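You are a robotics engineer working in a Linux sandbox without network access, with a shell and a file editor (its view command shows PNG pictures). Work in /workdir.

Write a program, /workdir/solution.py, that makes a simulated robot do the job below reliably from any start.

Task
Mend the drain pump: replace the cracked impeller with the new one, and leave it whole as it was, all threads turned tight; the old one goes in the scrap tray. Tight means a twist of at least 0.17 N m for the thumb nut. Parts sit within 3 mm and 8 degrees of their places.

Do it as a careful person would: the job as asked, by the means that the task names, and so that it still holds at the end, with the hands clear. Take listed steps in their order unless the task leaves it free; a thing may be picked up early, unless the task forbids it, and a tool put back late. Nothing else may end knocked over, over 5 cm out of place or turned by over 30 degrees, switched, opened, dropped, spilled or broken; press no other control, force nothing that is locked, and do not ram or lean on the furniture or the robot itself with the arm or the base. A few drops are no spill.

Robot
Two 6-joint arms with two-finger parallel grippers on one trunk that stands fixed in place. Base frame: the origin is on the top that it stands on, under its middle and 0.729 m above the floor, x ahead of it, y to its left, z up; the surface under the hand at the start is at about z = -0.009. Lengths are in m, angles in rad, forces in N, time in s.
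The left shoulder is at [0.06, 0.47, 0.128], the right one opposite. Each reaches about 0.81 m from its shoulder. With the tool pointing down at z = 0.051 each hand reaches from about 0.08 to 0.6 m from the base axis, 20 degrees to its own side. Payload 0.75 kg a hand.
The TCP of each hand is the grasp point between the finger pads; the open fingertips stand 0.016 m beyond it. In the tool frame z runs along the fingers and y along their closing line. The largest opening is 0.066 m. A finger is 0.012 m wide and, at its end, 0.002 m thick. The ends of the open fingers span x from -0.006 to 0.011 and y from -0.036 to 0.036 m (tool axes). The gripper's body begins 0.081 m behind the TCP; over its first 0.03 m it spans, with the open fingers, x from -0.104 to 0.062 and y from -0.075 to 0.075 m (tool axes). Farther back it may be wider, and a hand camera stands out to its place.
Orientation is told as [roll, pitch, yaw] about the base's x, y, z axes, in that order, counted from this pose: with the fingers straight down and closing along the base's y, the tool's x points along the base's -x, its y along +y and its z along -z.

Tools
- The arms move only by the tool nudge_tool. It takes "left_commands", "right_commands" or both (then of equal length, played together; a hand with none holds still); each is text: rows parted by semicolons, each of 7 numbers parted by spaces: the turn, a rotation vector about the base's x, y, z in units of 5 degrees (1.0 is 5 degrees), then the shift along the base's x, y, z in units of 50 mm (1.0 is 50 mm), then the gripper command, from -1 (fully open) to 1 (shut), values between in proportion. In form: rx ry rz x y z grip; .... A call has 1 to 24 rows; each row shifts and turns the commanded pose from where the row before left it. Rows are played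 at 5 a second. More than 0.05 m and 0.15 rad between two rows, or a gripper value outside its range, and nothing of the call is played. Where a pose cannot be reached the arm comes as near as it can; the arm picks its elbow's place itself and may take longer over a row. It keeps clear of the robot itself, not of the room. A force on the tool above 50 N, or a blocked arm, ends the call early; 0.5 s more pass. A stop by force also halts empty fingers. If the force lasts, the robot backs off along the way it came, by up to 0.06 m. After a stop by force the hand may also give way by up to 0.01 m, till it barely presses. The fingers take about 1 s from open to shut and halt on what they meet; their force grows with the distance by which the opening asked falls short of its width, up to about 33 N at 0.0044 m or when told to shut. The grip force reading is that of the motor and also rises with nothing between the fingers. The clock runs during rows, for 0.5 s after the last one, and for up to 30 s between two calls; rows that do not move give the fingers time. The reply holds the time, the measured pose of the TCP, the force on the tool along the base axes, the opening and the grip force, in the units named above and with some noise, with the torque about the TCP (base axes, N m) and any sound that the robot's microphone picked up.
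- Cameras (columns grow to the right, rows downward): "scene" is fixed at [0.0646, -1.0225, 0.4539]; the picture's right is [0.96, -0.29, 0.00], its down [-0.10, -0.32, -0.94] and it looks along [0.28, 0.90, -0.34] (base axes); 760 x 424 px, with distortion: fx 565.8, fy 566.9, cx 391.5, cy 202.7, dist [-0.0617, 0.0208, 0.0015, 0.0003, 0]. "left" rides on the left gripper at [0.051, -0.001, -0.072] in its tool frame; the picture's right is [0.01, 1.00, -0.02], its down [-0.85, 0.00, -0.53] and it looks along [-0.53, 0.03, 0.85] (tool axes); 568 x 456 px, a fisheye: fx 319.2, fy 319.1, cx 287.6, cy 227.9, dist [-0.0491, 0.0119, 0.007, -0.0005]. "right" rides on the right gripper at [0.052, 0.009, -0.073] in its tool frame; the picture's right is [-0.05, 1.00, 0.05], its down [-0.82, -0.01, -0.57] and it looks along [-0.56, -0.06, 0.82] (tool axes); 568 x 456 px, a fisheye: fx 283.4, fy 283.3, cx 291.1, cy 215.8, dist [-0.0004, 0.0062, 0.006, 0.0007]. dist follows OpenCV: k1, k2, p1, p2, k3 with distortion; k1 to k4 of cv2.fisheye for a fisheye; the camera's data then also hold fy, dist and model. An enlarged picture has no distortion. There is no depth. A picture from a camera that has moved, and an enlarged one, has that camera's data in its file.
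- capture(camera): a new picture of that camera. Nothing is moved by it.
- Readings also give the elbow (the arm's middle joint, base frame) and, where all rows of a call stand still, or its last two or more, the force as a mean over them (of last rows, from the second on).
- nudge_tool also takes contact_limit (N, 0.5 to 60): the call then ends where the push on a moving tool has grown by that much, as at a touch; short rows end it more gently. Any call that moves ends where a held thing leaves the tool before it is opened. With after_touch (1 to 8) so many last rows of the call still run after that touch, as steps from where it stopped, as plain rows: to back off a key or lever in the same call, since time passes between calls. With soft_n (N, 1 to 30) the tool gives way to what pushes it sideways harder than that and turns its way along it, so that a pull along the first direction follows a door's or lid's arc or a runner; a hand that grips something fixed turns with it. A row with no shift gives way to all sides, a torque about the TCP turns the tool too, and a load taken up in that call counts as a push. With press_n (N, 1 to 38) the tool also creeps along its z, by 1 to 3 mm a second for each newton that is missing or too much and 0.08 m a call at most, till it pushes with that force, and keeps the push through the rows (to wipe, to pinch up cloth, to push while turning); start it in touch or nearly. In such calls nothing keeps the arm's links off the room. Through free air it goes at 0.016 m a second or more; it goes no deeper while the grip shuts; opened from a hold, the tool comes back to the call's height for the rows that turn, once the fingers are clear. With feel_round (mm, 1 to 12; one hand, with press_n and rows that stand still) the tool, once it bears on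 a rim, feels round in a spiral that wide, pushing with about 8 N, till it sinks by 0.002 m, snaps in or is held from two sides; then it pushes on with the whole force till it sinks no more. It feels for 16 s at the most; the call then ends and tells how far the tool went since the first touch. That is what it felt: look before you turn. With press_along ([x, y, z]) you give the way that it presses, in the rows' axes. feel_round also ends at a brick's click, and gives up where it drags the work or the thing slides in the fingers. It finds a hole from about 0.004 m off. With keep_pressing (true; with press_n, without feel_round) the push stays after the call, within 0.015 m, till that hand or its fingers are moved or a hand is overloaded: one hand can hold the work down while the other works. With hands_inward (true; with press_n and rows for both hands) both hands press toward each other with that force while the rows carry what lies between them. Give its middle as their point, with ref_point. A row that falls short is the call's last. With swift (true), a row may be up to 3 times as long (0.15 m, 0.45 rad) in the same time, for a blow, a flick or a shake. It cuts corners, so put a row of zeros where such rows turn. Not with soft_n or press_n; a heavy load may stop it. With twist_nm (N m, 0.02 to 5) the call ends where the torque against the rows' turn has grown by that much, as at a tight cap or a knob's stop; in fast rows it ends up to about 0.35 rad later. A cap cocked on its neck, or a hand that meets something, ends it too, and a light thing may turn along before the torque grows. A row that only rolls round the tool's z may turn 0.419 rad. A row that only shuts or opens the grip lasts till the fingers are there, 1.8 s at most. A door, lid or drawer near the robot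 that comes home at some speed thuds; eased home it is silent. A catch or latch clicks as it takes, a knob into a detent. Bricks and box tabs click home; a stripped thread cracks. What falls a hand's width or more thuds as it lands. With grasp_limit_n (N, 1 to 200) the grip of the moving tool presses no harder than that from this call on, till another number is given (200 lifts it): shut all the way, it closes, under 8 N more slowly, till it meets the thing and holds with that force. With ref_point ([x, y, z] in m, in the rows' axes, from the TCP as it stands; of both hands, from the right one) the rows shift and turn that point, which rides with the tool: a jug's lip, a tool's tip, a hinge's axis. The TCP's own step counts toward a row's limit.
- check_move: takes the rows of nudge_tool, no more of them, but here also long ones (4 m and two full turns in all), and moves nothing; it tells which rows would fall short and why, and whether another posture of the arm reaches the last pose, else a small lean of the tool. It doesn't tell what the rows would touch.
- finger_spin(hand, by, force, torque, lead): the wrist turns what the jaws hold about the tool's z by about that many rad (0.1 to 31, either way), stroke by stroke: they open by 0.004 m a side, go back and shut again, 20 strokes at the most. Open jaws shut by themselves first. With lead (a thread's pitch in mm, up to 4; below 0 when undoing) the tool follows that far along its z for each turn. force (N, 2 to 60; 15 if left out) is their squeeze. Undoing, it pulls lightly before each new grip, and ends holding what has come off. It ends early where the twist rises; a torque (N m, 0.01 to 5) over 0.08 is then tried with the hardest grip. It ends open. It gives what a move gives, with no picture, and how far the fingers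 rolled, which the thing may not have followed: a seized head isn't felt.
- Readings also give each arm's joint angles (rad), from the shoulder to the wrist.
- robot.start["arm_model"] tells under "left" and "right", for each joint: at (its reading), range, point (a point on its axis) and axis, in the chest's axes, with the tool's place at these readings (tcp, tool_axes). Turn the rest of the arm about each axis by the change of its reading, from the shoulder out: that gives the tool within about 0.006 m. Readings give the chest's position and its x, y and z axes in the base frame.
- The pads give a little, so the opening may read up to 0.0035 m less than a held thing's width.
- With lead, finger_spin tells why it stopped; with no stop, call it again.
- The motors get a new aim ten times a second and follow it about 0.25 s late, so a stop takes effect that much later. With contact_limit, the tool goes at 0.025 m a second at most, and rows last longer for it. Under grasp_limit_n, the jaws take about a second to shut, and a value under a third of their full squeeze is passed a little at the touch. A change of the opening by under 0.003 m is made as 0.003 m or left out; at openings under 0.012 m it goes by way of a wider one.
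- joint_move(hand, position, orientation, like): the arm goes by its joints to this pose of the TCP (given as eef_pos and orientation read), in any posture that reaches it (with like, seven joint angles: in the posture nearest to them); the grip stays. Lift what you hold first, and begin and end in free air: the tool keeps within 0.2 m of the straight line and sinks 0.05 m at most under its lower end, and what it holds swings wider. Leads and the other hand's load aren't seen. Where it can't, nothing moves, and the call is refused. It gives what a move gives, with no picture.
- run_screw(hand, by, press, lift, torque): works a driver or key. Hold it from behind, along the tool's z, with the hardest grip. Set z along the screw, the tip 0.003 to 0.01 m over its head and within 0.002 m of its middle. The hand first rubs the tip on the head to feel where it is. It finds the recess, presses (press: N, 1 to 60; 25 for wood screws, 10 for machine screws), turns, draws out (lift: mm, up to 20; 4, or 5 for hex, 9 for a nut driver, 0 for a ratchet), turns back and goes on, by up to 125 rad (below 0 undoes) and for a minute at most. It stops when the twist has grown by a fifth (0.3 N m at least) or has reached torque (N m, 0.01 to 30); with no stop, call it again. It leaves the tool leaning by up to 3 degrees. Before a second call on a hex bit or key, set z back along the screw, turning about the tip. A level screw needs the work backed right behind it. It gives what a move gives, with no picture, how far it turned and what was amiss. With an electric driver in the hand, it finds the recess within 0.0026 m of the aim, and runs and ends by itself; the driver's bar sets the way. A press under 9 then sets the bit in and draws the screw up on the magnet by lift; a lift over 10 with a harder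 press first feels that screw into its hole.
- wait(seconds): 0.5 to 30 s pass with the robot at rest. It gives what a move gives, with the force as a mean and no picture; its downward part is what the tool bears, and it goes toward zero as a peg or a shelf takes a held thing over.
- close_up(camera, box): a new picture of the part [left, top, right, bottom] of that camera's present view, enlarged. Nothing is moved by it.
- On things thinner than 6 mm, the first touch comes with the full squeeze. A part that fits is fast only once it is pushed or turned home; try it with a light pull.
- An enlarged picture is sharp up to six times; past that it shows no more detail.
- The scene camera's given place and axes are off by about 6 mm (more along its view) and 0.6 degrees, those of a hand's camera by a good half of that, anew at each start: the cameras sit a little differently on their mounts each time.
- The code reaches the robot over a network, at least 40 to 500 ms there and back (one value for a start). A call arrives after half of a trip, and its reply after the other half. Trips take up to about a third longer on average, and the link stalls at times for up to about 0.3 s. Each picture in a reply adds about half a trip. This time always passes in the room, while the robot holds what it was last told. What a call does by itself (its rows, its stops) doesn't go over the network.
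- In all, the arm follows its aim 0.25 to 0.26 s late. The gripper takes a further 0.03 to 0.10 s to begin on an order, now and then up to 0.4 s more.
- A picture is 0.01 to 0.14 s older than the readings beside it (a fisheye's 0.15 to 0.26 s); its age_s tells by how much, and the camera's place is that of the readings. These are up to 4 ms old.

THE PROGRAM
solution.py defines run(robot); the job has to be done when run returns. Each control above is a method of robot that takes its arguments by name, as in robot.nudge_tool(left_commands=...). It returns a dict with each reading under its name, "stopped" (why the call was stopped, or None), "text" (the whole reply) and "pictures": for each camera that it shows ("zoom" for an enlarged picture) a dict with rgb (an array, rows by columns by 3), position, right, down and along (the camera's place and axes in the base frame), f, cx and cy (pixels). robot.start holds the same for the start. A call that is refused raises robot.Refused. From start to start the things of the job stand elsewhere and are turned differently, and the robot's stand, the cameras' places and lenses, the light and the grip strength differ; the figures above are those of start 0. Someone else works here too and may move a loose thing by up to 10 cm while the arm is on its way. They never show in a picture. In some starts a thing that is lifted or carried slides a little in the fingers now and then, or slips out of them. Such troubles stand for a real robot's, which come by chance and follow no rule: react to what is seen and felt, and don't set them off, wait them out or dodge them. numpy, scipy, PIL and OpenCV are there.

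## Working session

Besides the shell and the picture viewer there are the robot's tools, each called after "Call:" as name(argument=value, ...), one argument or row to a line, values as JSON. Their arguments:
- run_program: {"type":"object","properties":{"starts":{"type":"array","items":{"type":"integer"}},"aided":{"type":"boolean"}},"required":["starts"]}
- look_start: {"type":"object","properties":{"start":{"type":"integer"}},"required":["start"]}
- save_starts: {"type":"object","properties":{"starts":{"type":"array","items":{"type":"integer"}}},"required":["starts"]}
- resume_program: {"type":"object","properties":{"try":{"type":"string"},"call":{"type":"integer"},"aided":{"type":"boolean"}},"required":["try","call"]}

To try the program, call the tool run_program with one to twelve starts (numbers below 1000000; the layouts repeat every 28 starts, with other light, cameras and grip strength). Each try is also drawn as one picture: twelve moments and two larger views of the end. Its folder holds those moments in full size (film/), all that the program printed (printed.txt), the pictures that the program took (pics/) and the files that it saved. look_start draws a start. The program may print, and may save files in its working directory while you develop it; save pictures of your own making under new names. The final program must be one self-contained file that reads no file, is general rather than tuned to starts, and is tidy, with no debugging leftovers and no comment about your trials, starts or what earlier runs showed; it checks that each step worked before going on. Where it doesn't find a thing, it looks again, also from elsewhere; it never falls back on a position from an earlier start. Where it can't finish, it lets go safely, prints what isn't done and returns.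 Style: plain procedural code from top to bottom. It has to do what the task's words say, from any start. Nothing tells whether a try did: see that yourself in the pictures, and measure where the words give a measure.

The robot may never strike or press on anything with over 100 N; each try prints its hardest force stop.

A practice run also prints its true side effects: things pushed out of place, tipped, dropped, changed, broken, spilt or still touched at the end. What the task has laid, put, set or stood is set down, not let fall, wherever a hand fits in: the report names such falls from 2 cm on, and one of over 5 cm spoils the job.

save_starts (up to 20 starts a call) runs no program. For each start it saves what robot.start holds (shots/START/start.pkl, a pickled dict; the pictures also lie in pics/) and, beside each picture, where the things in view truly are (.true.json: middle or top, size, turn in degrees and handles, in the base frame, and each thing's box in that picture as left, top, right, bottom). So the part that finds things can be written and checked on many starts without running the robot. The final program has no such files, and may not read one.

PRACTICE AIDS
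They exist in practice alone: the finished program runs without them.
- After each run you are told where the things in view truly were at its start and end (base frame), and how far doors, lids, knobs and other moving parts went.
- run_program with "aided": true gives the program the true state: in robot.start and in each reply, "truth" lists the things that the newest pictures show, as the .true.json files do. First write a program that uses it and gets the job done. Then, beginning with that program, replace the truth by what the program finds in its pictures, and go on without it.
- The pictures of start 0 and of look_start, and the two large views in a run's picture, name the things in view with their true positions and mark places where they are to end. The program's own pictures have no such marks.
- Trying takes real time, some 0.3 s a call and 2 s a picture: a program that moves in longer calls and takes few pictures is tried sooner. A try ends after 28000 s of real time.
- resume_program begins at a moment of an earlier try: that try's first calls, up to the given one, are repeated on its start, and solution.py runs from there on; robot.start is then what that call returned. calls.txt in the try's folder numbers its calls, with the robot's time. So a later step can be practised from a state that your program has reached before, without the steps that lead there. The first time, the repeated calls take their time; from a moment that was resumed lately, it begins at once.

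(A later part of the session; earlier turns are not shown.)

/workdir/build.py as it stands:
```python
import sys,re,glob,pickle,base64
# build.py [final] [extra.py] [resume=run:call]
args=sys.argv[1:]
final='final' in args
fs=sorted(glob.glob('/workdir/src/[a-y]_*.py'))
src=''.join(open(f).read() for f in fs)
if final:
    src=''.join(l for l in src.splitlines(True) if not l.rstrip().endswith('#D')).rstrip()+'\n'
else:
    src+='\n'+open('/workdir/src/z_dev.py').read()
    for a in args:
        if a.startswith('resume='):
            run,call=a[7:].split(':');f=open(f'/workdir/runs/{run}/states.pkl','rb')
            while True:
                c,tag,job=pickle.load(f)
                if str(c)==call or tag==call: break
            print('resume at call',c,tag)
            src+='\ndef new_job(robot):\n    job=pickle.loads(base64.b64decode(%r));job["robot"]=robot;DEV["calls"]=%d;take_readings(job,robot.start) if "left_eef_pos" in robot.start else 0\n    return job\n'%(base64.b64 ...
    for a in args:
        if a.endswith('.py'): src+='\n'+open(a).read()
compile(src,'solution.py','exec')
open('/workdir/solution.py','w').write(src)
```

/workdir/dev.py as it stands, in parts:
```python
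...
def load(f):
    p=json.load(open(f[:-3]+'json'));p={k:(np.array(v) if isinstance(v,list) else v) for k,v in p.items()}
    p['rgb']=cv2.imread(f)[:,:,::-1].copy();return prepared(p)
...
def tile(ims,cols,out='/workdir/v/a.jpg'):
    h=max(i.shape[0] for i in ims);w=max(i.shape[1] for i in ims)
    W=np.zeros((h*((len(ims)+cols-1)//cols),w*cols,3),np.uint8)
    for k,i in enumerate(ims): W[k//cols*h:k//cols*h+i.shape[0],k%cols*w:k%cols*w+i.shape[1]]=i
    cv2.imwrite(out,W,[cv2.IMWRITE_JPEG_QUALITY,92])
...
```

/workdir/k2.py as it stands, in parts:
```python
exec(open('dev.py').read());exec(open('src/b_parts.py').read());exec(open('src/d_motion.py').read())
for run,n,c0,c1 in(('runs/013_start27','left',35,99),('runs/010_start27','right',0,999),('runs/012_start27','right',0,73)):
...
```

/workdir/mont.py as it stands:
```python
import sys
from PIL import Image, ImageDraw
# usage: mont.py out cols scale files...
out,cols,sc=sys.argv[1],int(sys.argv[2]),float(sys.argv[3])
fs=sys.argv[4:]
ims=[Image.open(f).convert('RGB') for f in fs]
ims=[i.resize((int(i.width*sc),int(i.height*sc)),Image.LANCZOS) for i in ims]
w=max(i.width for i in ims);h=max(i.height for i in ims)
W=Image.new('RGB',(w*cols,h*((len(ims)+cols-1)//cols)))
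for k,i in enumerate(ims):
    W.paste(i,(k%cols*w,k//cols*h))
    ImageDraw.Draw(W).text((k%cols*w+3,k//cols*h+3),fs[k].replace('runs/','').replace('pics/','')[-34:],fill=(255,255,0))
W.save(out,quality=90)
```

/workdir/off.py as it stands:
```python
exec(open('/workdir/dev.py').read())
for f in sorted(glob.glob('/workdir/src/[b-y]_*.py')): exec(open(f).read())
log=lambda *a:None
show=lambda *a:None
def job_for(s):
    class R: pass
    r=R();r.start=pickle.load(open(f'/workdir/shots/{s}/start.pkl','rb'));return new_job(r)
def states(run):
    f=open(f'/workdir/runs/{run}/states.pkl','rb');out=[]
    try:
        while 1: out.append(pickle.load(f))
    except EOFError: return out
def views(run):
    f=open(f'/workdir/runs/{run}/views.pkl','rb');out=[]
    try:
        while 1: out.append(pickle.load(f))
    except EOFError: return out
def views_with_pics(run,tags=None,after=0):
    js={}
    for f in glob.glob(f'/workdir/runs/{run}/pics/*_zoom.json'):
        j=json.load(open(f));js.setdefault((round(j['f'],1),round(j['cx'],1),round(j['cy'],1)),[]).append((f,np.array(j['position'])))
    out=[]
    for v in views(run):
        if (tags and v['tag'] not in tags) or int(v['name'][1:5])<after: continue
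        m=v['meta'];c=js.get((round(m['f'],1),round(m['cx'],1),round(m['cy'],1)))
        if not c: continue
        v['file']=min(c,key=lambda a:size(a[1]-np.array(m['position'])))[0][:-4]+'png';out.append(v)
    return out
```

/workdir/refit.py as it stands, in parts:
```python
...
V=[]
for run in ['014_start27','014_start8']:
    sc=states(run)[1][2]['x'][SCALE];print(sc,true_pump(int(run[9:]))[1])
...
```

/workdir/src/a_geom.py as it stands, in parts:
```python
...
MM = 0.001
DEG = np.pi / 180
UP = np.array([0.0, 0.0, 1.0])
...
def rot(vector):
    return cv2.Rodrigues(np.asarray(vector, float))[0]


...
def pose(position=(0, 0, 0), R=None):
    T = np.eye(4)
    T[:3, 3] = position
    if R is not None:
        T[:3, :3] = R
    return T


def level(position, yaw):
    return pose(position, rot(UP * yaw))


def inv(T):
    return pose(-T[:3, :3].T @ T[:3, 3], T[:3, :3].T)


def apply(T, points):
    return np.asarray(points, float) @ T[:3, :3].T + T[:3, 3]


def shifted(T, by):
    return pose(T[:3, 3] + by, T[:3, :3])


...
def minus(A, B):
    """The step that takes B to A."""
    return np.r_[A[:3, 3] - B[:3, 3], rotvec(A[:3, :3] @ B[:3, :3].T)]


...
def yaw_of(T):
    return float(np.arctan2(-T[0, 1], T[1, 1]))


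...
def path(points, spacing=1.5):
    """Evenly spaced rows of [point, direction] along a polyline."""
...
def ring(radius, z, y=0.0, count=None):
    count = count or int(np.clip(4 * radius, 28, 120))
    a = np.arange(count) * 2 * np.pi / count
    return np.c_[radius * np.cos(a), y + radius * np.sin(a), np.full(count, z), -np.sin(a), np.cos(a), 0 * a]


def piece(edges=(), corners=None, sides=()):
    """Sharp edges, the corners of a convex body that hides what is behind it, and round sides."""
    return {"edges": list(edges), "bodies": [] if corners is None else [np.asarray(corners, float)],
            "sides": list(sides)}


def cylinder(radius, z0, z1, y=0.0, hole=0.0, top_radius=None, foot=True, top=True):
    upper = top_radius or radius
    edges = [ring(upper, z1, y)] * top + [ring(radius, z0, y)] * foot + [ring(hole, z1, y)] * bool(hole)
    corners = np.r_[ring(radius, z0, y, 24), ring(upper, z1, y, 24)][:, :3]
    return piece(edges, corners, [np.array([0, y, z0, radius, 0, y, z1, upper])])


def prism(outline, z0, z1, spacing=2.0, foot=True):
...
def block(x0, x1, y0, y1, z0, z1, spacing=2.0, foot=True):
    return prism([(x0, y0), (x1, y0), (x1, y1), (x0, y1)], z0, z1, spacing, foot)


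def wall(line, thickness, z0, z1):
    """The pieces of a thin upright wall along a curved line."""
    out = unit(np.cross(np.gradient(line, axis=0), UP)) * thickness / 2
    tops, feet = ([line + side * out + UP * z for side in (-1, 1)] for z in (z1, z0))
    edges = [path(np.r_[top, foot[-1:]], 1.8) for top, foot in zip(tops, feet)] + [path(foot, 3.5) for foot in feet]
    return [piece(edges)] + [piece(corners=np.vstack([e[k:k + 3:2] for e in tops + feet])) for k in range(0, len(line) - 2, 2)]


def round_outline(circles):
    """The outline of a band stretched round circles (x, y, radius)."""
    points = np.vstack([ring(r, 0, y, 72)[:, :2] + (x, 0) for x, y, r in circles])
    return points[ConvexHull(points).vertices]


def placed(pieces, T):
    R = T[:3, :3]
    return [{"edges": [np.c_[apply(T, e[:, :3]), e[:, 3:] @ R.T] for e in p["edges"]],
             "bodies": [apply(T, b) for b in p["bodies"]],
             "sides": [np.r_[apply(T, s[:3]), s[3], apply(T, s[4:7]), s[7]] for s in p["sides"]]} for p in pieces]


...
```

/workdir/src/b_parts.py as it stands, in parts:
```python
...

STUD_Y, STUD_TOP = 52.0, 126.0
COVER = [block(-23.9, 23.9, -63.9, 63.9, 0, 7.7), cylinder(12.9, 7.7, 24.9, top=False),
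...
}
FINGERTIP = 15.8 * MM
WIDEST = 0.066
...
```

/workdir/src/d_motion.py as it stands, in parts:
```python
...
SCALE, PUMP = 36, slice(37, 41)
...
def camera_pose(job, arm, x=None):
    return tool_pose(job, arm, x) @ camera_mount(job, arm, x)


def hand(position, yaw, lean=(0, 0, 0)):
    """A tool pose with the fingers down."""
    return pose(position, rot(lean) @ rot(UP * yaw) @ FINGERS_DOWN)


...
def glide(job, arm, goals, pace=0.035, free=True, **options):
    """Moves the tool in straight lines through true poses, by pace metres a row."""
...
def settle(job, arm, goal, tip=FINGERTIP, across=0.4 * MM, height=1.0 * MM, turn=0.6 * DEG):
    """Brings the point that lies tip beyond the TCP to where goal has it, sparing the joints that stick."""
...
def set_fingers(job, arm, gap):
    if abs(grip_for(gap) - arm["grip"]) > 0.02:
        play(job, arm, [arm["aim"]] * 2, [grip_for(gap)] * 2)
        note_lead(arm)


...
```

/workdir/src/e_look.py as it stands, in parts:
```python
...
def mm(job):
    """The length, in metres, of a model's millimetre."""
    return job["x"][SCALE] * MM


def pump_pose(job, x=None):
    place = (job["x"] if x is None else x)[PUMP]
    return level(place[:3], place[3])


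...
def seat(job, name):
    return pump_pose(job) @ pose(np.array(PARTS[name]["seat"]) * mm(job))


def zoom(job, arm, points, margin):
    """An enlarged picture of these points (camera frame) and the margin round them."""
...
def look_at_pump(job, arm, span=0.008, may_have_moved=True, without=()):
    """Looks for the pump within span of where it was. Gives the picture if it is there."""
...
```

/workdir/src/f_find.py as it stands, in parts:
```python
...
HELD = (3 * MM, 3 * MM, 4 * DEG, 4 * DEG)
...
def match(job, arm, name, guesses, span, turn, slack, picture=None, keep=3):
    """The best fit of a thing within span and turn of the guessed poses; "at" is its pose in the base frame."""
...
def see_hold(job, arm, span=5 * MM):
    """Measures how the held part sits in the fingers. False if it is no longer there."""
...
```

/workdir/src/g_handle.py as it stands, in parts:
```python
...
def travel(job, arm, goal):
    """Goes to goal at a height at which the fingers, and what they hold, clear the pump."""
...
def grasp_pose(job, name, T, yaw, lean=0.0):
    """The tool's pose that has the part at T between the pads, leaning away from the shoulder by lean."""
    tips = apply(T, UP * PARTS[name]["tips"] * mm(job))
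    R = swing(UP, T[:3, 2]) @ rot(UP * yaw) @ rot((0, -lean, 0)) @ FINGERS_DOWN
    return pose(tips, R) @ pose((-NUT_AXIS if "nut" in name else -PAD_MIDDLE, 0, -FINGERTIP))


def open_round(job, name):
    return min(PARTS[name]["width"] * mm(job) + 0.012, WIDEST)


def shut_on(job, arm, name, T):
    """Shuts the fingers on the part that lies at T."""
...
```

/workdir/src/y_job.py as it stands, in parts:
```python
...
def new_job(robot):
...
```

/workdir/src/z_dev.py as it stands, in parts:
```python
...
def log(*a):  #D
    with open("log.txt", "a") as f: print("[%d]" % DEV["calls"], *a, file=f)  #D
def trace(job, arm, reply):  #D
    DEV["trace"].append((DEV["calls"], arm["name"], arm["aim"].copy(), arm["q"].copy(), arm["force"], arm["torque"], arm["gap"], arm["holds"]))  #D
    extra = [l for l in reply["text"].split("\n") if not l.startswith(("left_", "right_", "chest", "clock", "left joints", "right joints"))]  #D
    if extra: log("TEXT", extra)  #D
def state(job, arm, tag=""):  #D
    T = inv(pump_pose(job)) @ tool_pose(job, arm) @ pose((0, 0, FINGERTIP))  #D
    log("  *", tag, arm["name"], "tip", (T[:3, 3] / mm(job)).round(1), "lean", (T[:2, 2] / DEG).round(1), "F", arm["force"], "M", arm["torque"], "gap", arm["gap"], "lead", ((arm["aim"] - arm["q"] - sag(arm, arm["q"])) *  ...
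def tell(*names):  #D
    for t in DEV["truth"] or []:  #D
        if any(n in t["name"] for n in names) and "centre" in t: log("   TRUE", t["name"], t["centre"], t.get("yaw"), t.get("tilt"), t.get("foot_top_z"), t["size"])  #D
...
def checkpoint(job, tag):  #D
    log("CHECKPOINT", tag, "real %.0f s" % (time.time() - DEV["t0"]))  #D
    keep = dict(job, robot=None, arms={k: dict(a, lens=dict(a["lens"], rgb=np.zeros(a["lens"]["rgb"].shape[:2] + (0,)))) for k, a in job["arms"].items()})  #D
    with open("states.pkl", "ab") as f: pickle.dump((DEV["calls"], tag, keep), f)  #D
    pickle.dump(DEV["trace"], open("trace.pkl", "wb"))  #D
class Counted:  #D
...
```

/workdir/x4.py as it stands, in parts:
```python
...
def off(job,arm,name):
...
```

View /workdir/v/a.jpg

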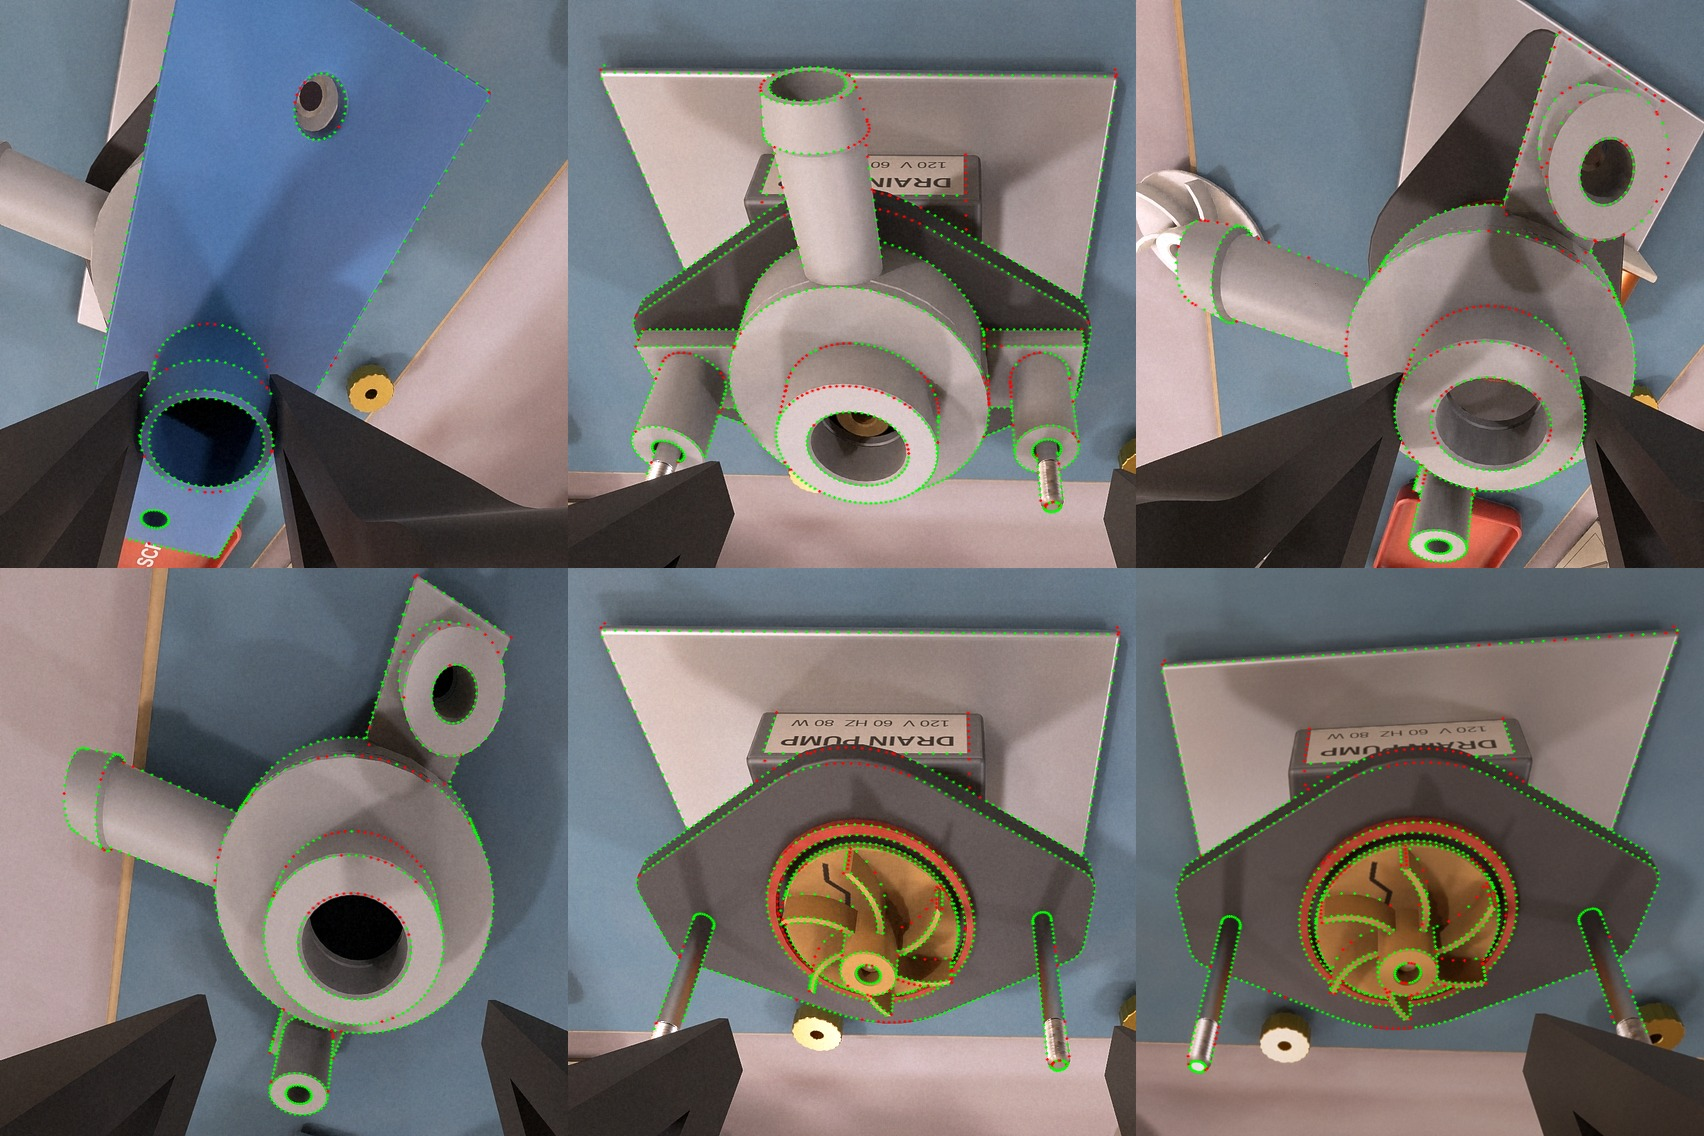

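```bash
cd /workdir && python3 - <<'EOF'
s=open('src/b_parts.py').read()
a=s.index('STUD_Y, STUD_TOP');b=s.index('FINGERTIP =')
new='''STUD_Y, STUD_TOP = 52.0, 125.9
COVER = [block(-23.9, 23.9, -64, 64, 0, 7.7), cylinder(12.93, 7.7, 24.7, top=False),
         cylinder(14.16, 24.7, 31.85, hole=10.87, top_radius=12.5), piece([ring(4, 7.7, y) for y in (-STUD_Y, STUD_Y)])]
NUT = [cylinder(6.4, 0, 5.4, top=False), cylinder(12.2, 5.4, 15.8, hole=3.5)]
KNURL = ring(1, 0, count=72)[:, :3] * [[1 if mark == "^" else 0.96] for mark in
                                       "^^_^^^__^^__^__^^^__^^_^^^_^^^_^^^_^^^__^^__^^_^^__^^__^^___^___^___^^__"]
KNURLED_NUT = [piece([path(np.r_[KNURL, KNURL[:1]] * radius + UP * z, 0.5)
                      for radius, z in ((12.5, 5.35), (12.5, 15.5), (12.1, 16), (3.66, 16))], cylinder(12, 5.5, 15.9)["bodies"][0])]
OUTLET = [cylinder(9.52, 36, 62.9, top=False, foot=False), cylinder(10.67, 62.9, 70, hole=7.35, top_radius=9)]
HOUSING = ([cylinder(36.4, 0, 21.45), cylinder(21.67, 21.45, 37.85, hole=13.74)]
           + [block(-11, 11, side * 35, side * 63.9, 0, 7.6) for side in (-1, 1)]
           + [cylinder(8.9, 7.6, 37.65, side * STUD_Y, hole=4) for side in (-1, 1)]
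           + placed(OUTLET, pose((0, 0, 11.25), rot((0, -np.pi / 2, 0)))))
VANE = wall([rot(UP * (0.527 + 0.61 * t))[:, 0] * (7.6 + 18.2 * t) for t in np.linspace(0, 1, 9)], 1.6, 2.2, 12.5)
IMPELLER = ([cylinder(26, 0, 2.2), cylinder(8, 2.2, 21.2, hole=3.4, foot=False)]
            + [p for k in range(6) for p in placed(VANE, level((0, 0, 0), k * np.pi / 3))])
FLANGE = round_outline([(0, 0, 43.9)] + [(x, y, 7.65) for x in (-9.15, 9.15) for y in (-59.05, 59.05)])
MOTOR = ([block(-49.5, 59.4, -74.45, 74.45, 0, 6.6, 3, foot=False), block(-30.5, 30.5, -30.1, 30.1, 6.6, 33.4, 4),
          piece(corners=block(28, 57, -30, 30, 6, 36)["bodies"][0]), cylinder(23.5, 33.4, 60.3, top=False, foot=False),
          prism(FLANGE, 60.3, 68), piece([ring(30.9, 70.7, count=90), ring(28.05, 70.55, count=90)])]
         + [cylinder(2.87, 68, 124.4, side * STUD_Y, top=False) for side in (-1, 1)]
         + [cylinder(2.87, 124.4, STUD_TOP, side * STUD_Y, top_radius=2, foot=False) for side in (-1, 1)])
TRAY = [prism(round_outline([(x, y, 17) for x in (-33, 33) for y in (-48, 48)]), 0, 22, foot=False)]

# seat: its place on the motor; width: across the fingers; tips: the fingertips' height on it; turns: its symmetry
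PARTS = {
    "old impeller": {"pieces": IMPELLER, "seat": (0, 0, 70.4), "width": 16, "tips": 14.5, "top": 21.5, "turns": 6},
    "new impeller": {"pieces": IMPELLER, "seat": (0, 0, 70.4), "width": 16, "tips": 14.5, "top": 21.5, "turns": 6},
    "housing": {"pieces": HOUSING, "seat": (0, 0, 68), "width": 43.3, "tips": 25, "top": 38, "turns": 1},
    "cover": {"pieces": COVER, "seat": (0, 0, 105.8), "width": 27, "tips": 15, "top": 32, "turns": 2},
    "left nut": {"pieces": NUT, "seat": (0, STUD_Y, 113.7), "width": 24.6, "tips": 4, "top": 16, "turns": 0},
    "right nut": {"pieces": NUT, "seat": (0, -STUD_Y, 113.7), "width": 24.6, "tips": 4, "top": 16, "turns": 0},
}
'''
open('src/b_parts.py','w').write(s[:a]+new+s[b:])
EOF
cat > x5.py <<'EOF'
def pic(job,arm,p,m):
    return zoom(job,arm,apply(inv(camera_pose(job,arm))@pump_pose(job),[np.array(p)*mm(job)]),m)
def run(robot):
    robot=Counted(robot);job=new_job(robot);L,R=job['arms']['left'],job['arms']['right'];arm=R;name='old impeller'
    yaw=job['x'][PUMP][3]+80*DEG
    set_fingers(job,arm,open_round(job,name))
    travel(job,arm,shifted(grasp_pose(job,name,seat(job,name),yaw),UP*.03));look_at_pump(job,arm)
    f=match(job,arm,name,[seat(job,name)],.004,.6,HELD);log('  SEAT',(minus(f['at'],seat(job,name))*1000).round(1));T=f['at'];T=level(T[:3,3],yaw_of(T))
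    G=grasp_pose(job,name,T,yaw)
    glide(job,arm,[shifted(G,UP*.002)],.008);look_at_pump(job,arm);G=grasp_pose(job,name,seat(job,name),yaw);settle(job,arm,G,across=.6*MM);assert shut_on(job,arm,name,seat(job,name));state(job,arm,'shut');see_hold(job,arm);job['fitted'].remove(name)
    checkpoint(job,'grip '+name)
    for d in (2,4,6,8,10,13,17,22,28,36):
        glide(job,arm,[shifted(G,UP*d*MM)],.003,free=False);state(job,arm,'lift %d'%d);see_hold(job,arm);tell('cracked','motor')
    look_at_pump(job,arm)
    checkpoint(job,'pulled')
    for x,y,z,dy in((0,.045,.075,0),(.04,.025,.03,-.6),(.05,.0,.02,-1.4),(-.04,.025,.03,.9)):
        P=pump_pose(job);travel(job,arm,hand(G[:3,3]+P[:3,:3]@(x,y,z),yaw+dy));look_at_pump(job,arm);pic(job,arm,(0,0,80),.015)
    travel(job,arm,shifted(G,UP*.03));look_at_pump(job,arm);see_hold(job,arm)
    checkpoint(job,'above')
EOF
python3 build.py x5.py resume=014_start27:open
```

```text
resume at call 250 open
```

Call:
resume_program(
  try="014_start27",
  call=250,
  aided=true,
)

```text
start 27: the program ran to its end; ended at 462 s after 50 calls; force stops 0; side effects: dp worn is still touched; picture: runs/015_start27/film.png
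truly, at the start (base frame, m): new impeller middle [0.136, -0.065, 0.022], turned -6.0 degrees; pump housing middle [0.245, -0.012, 0.098], turned -88.0 degrees; inlet cover middle [0.261, -0.012, 0.133], turned -88.0 degrees; thumb nut middle [0.26, 0.04, 0.133], turned -88.0 degrees; thumb nut middle [0.263, -0.064, 0.133], turned -88.0 degrees; scrap top [0.301, -0.246, 0.015], turned 90.0 degrees; pump motor middle [0.266, -0.012, 0.074], turned -88.0 degrees; scrap tray middle [0.301, -0.246, 0.022], turned 90.0 degrees; pump repair board middle [0.26, -0.022, 0.005], turned -90.0 degrees; leaflet middle [0.518, -0.389, 0.132], turned -89.0 degrees
truly, at the end (base frame, m): new impeller middle [0.136, -0.065, 0.022], turned -6.0 degrees; pump housing middle [0.176, 0.165, 0.03], turned -87.0 degrees; inlet cover middle [0.311, 0.23, 0.027], turned -63.0 degrees; thumb nut middle [0.358, 0.113, 0.019], turned -148.0 degrees; thumb nut middle [0.369, -0.057, 0.019], turned -177.0 degrees; cracked impeller middle [0.259, -0.009, 0.12], turned -88.0 degrees; scrap top [0.301, -0.246, 0.015], turned 90.0 degrees; pump motor middle [0.265, -0.012, 0.074], turned -87.0 degrees; pump repair board middle [0.26, -0.022, 0.005], turned -90.0 degrees; scrap tray middle [0.301, -0.246, 0.022], turned 90.0 degrees; bleach jug middle [0.441, 0.498, 0.145], turned 149.0 degrees
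truly, parts that move: iron heat dial turns from 0 (shut) to 270 (open) degrees: 0 at the start, 0 to 0 on the way, 0 at the end
```

```bash
cd /workdir && cut -c1-190 runs/015_start27/log.txt | grep -v settle; ls runs/015_start27/pics | grep png | tail -14 | tr '\n' ' '
```

```text
[253]   saw d0253_001_pump score 0.89 910
[253]    learn right True chi 1.2 pump [ 0.2642 -0.0073  0.0099  0.0361] scale 0.9980 [-23.   3.  -5.  64. -10. -25.]
[254]   saw d0254_002_old_impeller score 0.80 396
[254]   SEAT [-0.   0.  -0.1  1.4  0.7  1.8]
[256]   saw d0256_003_pump score 0.86 777
[256]    learn right True chi 0.0 pump [ 0.2642 -0.0075  0.0099  0.0362] scale 0.9979 [-23.   3.  -5.  64. -10. -25.]
[263]   * shut right tip [ 0.   0.4 84.6] lean [ 0.  -0.2] F [0.7 1.8 0.3] M [-0.03 -0.06 -0.04] gap 0.0147 lead [  3. -17.  -5.  -1.   8.   1.]
[264]   saw d0264_004_old_impeller score 0.79 264
[264]    hold old impeller [-0.2  0.1  0.4  1.1 -2.6  4.2]
[264] CHECKPOINT grip old impeller real 541 s
[265]   * lift 2 right tip [ 0.1  0.4 84.7] lean [ 0.  -0.3] F [ -3.9 -10.9   2.1] M [ 0.01 -0.03  0.  ] gap 0.0147 lead [  5.  16. -24.   4.   7.   8.]
[266]   saw d0266_005_old_impeller score 0.79 265
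[266]    hold old impeller [ 0.   0.  -0.1  0.  -0.1 -0.3]
[266]    TRUE cracked impeller [0.261, -0.011, 0.092] -88.0 0 [0.081, 0.103] [0.052, 0.049, 0.022]
[266]    TRUE pump motor [0.266, -0.011, 0.074] -88.0 0 [0.011, 0.137] [0.15, 0.11, 0.126]
[267]   * lift 4 right tip [ 0.1  0.6 84.7] lean [-0.1 -0.6] F [ -3.6 -11.2   0.5] M [ 0.02 -0.05  0.09] gap 0.0147 lead [  5.  10. -21.   4.   5.   6.]
[268]   saw d0268_006_old_impeller score 0.79 265
[268]    hold old impeller [ 0.  -0.  -0.   0.2 -0.6 -0.5]
[268]    TRUE cracked impeller [0.261, -0.011, 0.092] -88.0 0 [0.081, 0.103] [0.052, 0.049, 0.022]
[268]    TRUE pump motor [0.266, -0.011, 0.074] -88.0 0 [0.011, 0.137] [0.15, 0.11, 0.126]
[269]   * lift 6 right tip [-0.4  0.4 85. ] lean [-0.2 -0.7] F [-2.2 -6.1 -8.1] M [-0.06 -0.03  0.  ] gap 0.0147 lead [  5. -14. -24.   3.   7.   5.]
[270]   saw d0270_007_old_impeller score 0.81 265
[270]    hold old impeller [ 0.  -0.   0.   0.6  0.3 -0.8]
[270]    TRUE cracked impeller [0.261, -0.011, 0.092] -88.0 0 [0.081, 0.103] [0.052, 0.049, 0.022]
[270]    TRUE pump motor [0.266, -0.011, 0.074] -88.0 0 [0.011, 0.137] [0.15, 0.11, 0.126]
[271]   * lift 8 right tip [-0.4  0.4 85. ] lean [-0.4 -0.6] F [-2.4 -4.9 -7.5] M [ 0.05 -0.1   0.  ] gap 0.0147 lead [  6. -15. -29.   1.  12.   5.]
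[272]   saw d0272_008_old_impeller score 0.81 265
[272]    hold old impeller [ 0.   0.  -0.  -0.2  0.2 -0.4]
[272]    TRUE cracked impeller [0.261, -0.011, 0.092] -88.0 0 [0.081, 0.103] [0.052, 0.049, 0.022]
[272]    TRUE pump motor [0.266, -0.011, 0.074] -88.0 0 [0.011, 0.137] [0.15, 0.11, 0.126]
[273]   * lift 10 right tip [-0.8  0.1 86.5] lean [-0.5 -0.8] F [-3.1 -7.8 -8.7] M [ 0.03 -0.09  0.02] gap 0.0147 lead [  6. -17. -26.  -2.   7.   6.]
[274]   saw d0274_009_old_impeller score 0.79 265
[274]    hold old impeller [ 0.  -0.  -0.  -0.5  0.6  0.1]
[274]    TRUE cracked impeller [0.26, -0.011, 0.094] -88.0 1 [0.082, 0.105] [0.052, 0.049, 0.022]
[274]    TRUE pump motor [0.265, -0.011, 0.074] -88.0 0 [0.011, 0.137] [0.15, 0.11, 0.126]
[275]   * lift 13 right tip [-1.  -0.3 88.9] lean [-0.6 -1.1] F [ -4.   -8.1 -12.8] M [ 0.06 -0.07  0.07] gap 0.0147 lead [  5. -19. -25.  -2.   3.   5.]
[276]   saw d0276_010_old_impeller score 0.80 265
[276]    hold old impeller [-0.  -0.  -0.   0.9 -1.  -0.5]
[276]    TRUE cracked impeller [0.26, -0.012, 0.096] -88.0 1 [0.084, 0.108] [0.052, 0.049, 0.022]
[276]    TRUE pump motor [0.265, -0.012, 0.074] -87.0 0 [0.011, 0.137] [0.15, 0.11, 0.126]
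[277]   * lift 17 right tip [-0.8 -0.  92.7] lean [-0.6 -1.1] F [ -3.8  -7.8 -13. ] M [ 0.03 -0.03  0.  ] gap 0.0147 lead [  5. -21. -23.  -2.   3.   2.]
[278]   saw d0278_011_old_impeller score 0.82 265
[278]    hold old impeller [-0.   0.   0.  -0.2  0.2 -0.6]
[278]    TRUE cracked impeller [0.26, -0.012, 0.1] -88.0 1 [0.088, 0.111] [0.052, 0.049, 0.022]
[278]    TRUE pump motor [0.265, -0.012, 0.074] -87.0 0 [0.011, 0.137] [0.15, 0.11, 0.126]
[279]   * lift 22 right tip [-0.8 -0.1 96.1] lean [-0.7 -1.2] F [ -2.2  -5.8 -11.1] M [ 0.07 -0.03 -0.06] gap 0.0147 lead [  6. -22. -26.  -3.   5.   2.]
[280]   saw d0280_012_old_impeller score 0.81 265
[280]    hold old impeller [ 0.   0.   0.   0.   0.2 -0.2]
[280]    TRUE cracked impeller [0.26, -0.012, 0.103] -88.0 1 [0.092, 0.115] [0.052, 0.049, 0.022]
[280]    TRUE pump motor [0.265, -0.012, 0.074] -87.0 0 [0.011, 0.137] [0.15, 0.11, 0.126]
[281]   * lift 28 right tip [  1.1   3.8 107.7] lean [-0.2 -0.4] F [ 0.8  0.1 -2. ] M [0.07 0.04 0.03] gap 0.0147 lead [  5. -23.  -5.  -2.   2.   6.]
[282]   saw d0282_013_old_impeller score 0.80 265
[282]    hold old impeller [-0.  -0.   0.  -0.1 -0.5 -0.9]
[282]    TRUE cracked impeller [0.262, -0.007, 0.115] -88.0 0 [0.104, 0.126] [0.052, 0.049, 0.022]
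[282]    TRUE pump motor [0.265, -0.012, 0.074] -87.0 0 [0.011, 0.137] [0.15, 0.11, 0.126]
[283]   * lift 36 right tip [  0.9   3.8 115.1] lean [-0.3 -0.4] F [ 0.1  0.2 -2.8] M [ 0.05  0.   -0.01] gap 0.0147 lead [  6. -23.  -8.  -4.   4.   7.]
[284]   saw d0284_014_old_impeller score 0.80 264
[284]    hold old impeller [-0.   0.   0.  -0.1  0.2 -0.4]
[284]    TRUE cracked impeller [0.262, -0.008, 0.122] -88.0 0 [0.111, 0.133] [0.052, 0.049, 0.022]
[284]    TRUE pump motor [0.265, -0.012, 0.074] -87.0 0 [0.011, 0.137] [0.15, 0.11, 0.126]
[285]   saw d0285_015_pump score 0.89 372
[285]    learn right True chi 0.4 pump [ 0.2629 -0.0081  0.0098  0.047 ] scale 0.9979 [-23.   3.  -5.  63. -10. -25.]
[285] CHECKPOINT pulled real 584 s
[287]   saw d0287_016_pump score 0.86 337
[287]    learn right True chi 2.8 pump [ 0.2634 -0.0081  0.0097  0.0481] scale 0.9974 [-23.   3.  -4.  64. -11. -25.]
[290]   saw d0290_017_pump score 0.90 492
[290]    learn right True chi 0.6 pump [ 0.2631 -0.0081  0.0097  0.0468] scale 0.9974 [-23.   3.  -4.  64. -11. -25.]
[293]   saw d0293_018_pump score 0.95 579
[293]    learn right True chi 2.2 pump [ 0.2632 -0.0088  0.0097  0.047 ] scale 0.9974 [-23.   3.  -3.  64. -11. -25.]
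[296]   saw d0296_019_pump score 0.92 446
[296]    learn right True chi 0.2 pump [ 0.2629 -0.0084  0.0097  0.0455] scale 0.9974 [-23.   3.  -3.  64. -11. -25.]
[299]   saw d0299_020_pump score 0.85 392
[299]    learn right True chi 0.9 pump [ 0.2628 -0.0084  0.0097  0.0459] scale 0.9974 [-23.   3.  -3.  64. -11. -25.]
[300]   saw d0300_021_old_impeller score 0.81 264
[300]    hold old impeller [-0.   0.  -0.  -0.4 -0.  -4. ]
[300] CHECKPOINT above real 610 s
322_zoom.png 324_zoom.png 326_zoom.png 327_zoom.png 329_zoom.png 330_zoom.png 332_zoom.png 333_zoom.png 335_zoom.png 337_zoom.png 339_zoom.png 340_zoom.png 342_zoom.png 343_zoom.png 
```

```bash
cd /workdir && python3 mont.py v/a.jpg 3 0.85 runs/015_start27/pics/{329,330,333,337,340,343}_zoom.png
```

```text
(no output)
```

View /workdir/v/a.jpg

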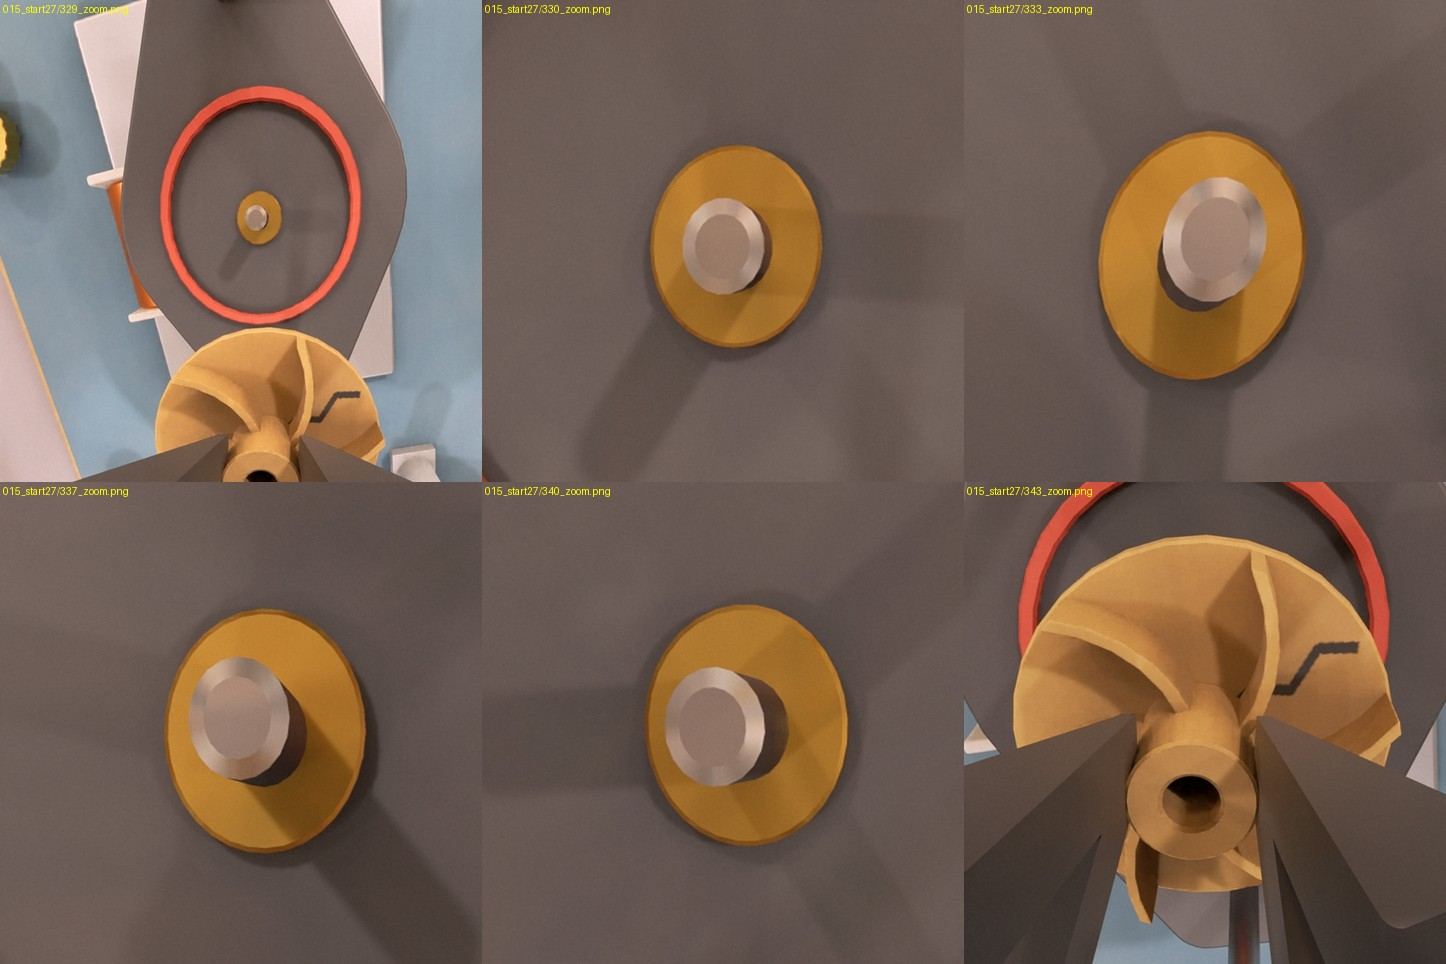

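```bash
cd /workdir && cut -c1-190 runs/015_start27/log.txt | head -16; python3 - <<'EOF'
exec(open('/workdir/off.py').read())
tr=pickle.load(open('runs/015_start27/trace.pkl','rb'))
for c,n,aim,q,F,M,gap,h in tr[:14]: print(c,(aim*1000).round(1),((aim-q)*1000).round(1),F,gap)
EOF
```

```text
[253]   saw d0253_001_pump score 0.89 910
[253]    learn right True chi 1.2 pump [ 0.2642 -0.0073  0.0099  0.0361] scale 0.9980 [-23.   3.  -5.  64. -10. -25.]
[254]   saw d0254_002_old_impeller score 0.80 396
[254]   SEAT [-0.   0.  -0.1  1.4  0.7  1.8]
[256]   saw d0256_003_pump score 0.86 777
[256]    learn right True chi 0.0 pump [ 0.2642 -0.0075  0.0099  0.0362] scale 0.9979 [-23.   3.  -5.  64. -10. -25.]
[256]     settle [-0.1 -0.1  1.7 11.7 -3.6 -4.1]
[257]     settle [-0.1 -0.2  1.8  2.3  1.  -4.1]
[258]     settle [-0.1 -0.2  1.8  0.2  0.3 -3. ]
[259]     settle [ 0.2  0.1  1.8  1.8 -2.  -3.1]
[260]     settle [ 0.3  0.2  1.8  2.3 -2.3  5.9]
[261]     settle [-0.3 -0.8  0.9 -4.3  1.9  2.2]
[262]     settle [ 0.4  0.5  0.5 -5.3  2.1  1.5]
[263]   * shut right tip [ 0.   0.4 84.6] lean [ 0.  -0.2] F [0.7 1.8 0.3] M [-0.03 -0.06 -0.04] gap 0.0147 lead [  3. -17.  -5.  -1.   8.   1.]
[264]   saw d0264_004_old_impeller score 0.79 264
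[264]    hold old impeller [-0.2  0.1  0.4  1.1 -2.6  4.2]
251 [ 832.7 -410.1 1752.5  -62.1 1796.9  244.1] [  0.2  -5.6 -12.1  -0.5   4.5   4.4] [1.3 1.4 1.7] 0.0278
252 [1180.4  526.8 1046.6  -64.4 1551.3 -259.2] [  0.7  -9.7  -7.1  -2.4   3.4 -10.2] [1.7 0.9 1.6] 0.0278
255 [1178.9  567.7 1126.8  -65.3 1462.3 -261.2] [-0.9 -6.8  0.5 -0.3 -3.7 -4.6] [-0.5 -2.3  4. ] 0.0278
257 [1178.8  540.8 1141.8  -65.3 1447.4 -249.8] [ -1.2 -24.7  -0.    0.2  -1.6   6.4] [1.9 5.7 4.4] 0.0278
258 [1178.8  537.3 1138.7  -65.3 1450.5 -245.7] [ -0.6 -27.   -5.1  -1.3   4.   10.1] [ 1.3  2.8 -0.2] 0.0278
259 [1178.5  533.8 1138.7  -65.3 1452.2 -242.7] [ -0.5 -31.   -4.2  -2.7   2.9  13.8] [ 1.1  3.1 -0.5] 0.0278
260 [1178.1  530.3 1138.7  -66.  1451.8 -239.6] [ -0.9 -34.4  -4.3  -3.5   1.9   8. ] [1.9 8.1 0.7] 0.0278
261 [1178.1  526.9 1138.7  -66.9 1450.1 -253.8] [ -1.2 -35.2  -5.8  -3.3   6.9  -3. ] [3.3 6.9 0.3] 0.0278
262 [1178.1  525.2 1138.7  -66.8 1456.1 -256. ] [ -1.4 -30.1 -16.1  -3.4  17.3  -4.7] [ 2.5  7.5 -0.1] 0.0278
263 [1178.1  525.2 1138.7  -66.8 1456.1 -256. ] [ -0.6 -29.5 -16.5  -1.1   8.8   0.3] [0.7 1.8 0.3] 0.0147
265 [1180.2  559.4 1115.4  -62.3 1458.8 -249.3] [  1.4   2.8 -36.1   3.9   7.8   7.1] [ -3.9 -10.9   2.1] 0.0147
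267 [1180.2  558.5 1110.4  -62.3 1464.8 -249.3] [  1.1  -3.1 -33.    4.1   5.3   5.4] [ -3.6 -11.2   0.5] 0.0147
269 [1180.2  535.5 1105.3  -62.3 1470.8 -249.3] [  1.1 -26.6 -36.1   2.6   7.3   3.7] [-2.2 -6.1 -8.1] 0.0147
271 [1180.2  534.6 1100.1  -62.3 1476.9 -250.5] [  1.9 -27.8 -40.5   0.7  12.6   3.6] [-2.4 -4.9 -7.5] 0.0147
```

```bash
cd /workdir && ls runs; cat > t.py <<'EOF'
exec(open('/workdir/off.py').read())
import matplotlib; matplotlib.use('Agg'); import matplotlib.pyplot as plt
runs=[r for r in sorted(os.listdir('runs')) if os.path.exists(f'runs/{r}/trace.pkl')];print(runs)
runs=['014_start27','014_start8']
fig,ax=plt.subplots(4,4,figsize=(18,13))
for i,run in enumerate(runs):
    tr=pickle.load(open(f'runs/{run}/trace.pkl','rb'))
    for k,arm in enumerate(['left','right']):
        t=[x for x in tr if x[1]==arm];A=np.array([x[2] for x in t]);Q=np.array([x[3] for x in t]);H=np.array([x[7] is not None for x in t])[1:]
        d=np.diff(Q,axis=0);L=(A-Q)[1:]*1000;Q=Q[1:]
        g=[Q[:,0],-12*np.sin(Q[:,1]+Q[:,2])-17*np.sin(Q[:,1]),-8*np.sin(Q[:,1]+Q[:,2]),Q[:,1]+Q[:,2]+Q[:,4]]
        for c,j in enumerate([0,1,2,4]):
            a=ax[2*i+k,c]
            for m,col,s in((d[:,j]>.03,'r',30),((d[:,j]>.002)&(d[:,j]<=.03),'orange',12),(d[:,j]<-.03,'b',30),((d[:,j]<-.002)&(d[:,j]>=-.03),'c',12),(abs(d[:,j])<=.002,'k',3)):
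                a.scatter(g[c][m&~H],L[m&~H,j],c=col,s=s);a.scatter(g[c][m&H],L[m&H,j],c=col,s=s,marker='x')
            a.grid();a.set_title(f'{run} {arm} J{j+1}')
plt.tight_layout();plt.savefig('v/a.png',dpi=90)
EOF
python3 t.py
```

```text
003_start10
003_start5
004_start10
004_start5
005_start0
006_start18
006_start27
006_start3
006_start8
007_start1
007_start10
007_start17
007_start19
007_start27
007_start3
007_start5
007_start6
008_start27
008_start8
009_start27
010_start27
011_start27
012_start27
013_start27
014_start24
014_start27
014_start4
014_start8
015_start27Traceback (most recent call last):
  File "/workdir/t.py", line 2, in <module>
    import matplotlib; matplotlib.use('Agg'); import matplotlib.pyplot as plt
    ^^^^^^^^^^^^^^^^^
ModuleNotFoundError: No module named 'matplotlib'
```

```bash
cd /workdir && cat > leads.py <<'EOF'
exec(open('/workdir/off.py').read())
runs=sys.argv[1:];ims=[]
for i,run in enumerate(runs):
    tr=pickle.load(open(f'runs/{run}/trace.pkl','rb'))
    for k,arm in enumerate(['left','right']):
        t=[x for x in tr if x[1]==arm];A=np.array([x[2] for x in t]);Q=np.array([x[3] for x in t]);H=np.array([x[7] is not None for x in t])[1:]
        d=np.diff(Q,axis=0);L=(A-Q)[1:]*1000;Q=Q[1:]
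        g=[Q[:,0]*10,-12*np.sin(Q[:,1]+Q[:,2])-17*np.sin(Q[:,1]),(Q[:,1]+Q[:,2]-2)*25,Q[:,1]*20-10]
        for c,j in enumerate([0,1,2,4]):
            im=np.full((360,400,3),255,np.uint8);P=lambda x,y:(int(240+x*8),int(120-y*5))
            for y in range(-40,30,10): cv2.line(im,P(-30,y),P(20,y),(200,200,200) if y else (0,0,0));cv2.putText(im,str(y),P(-30,y),0,.35,(0,0,0))
            for x in range(-20,20,10): cv2.line(im,P(x,-50),P(x,30),(200,200,200) if x else (0,0,0))
            for m,col,s in((abs(d[:,j])<=.002,(90,90,90),1),((d[:,j]>.002)&(d[:,j]<=.03),(0,160,255),2),((d[:,j]<-.002)&(d[:,j]>=-.03),(220,200,0),2),(d[:,j]>.03,(0,0,255),4),(d[:,j]<-.03,(255,0,0),4)):
                for x,y,h in zip(g[c][m],L[m,j],H[m]): cv2.circle(im,P(x,y),s,col,1 if h else -1)
            cv2.putText(im,f'{run} {arm} J{j+1}',(60,14),0,.45,(0,0,0));ims.append(im)
tile(ims,4)
EOF
python3 leads.py 014_start27 014_start8
```

```text
(no output)
```

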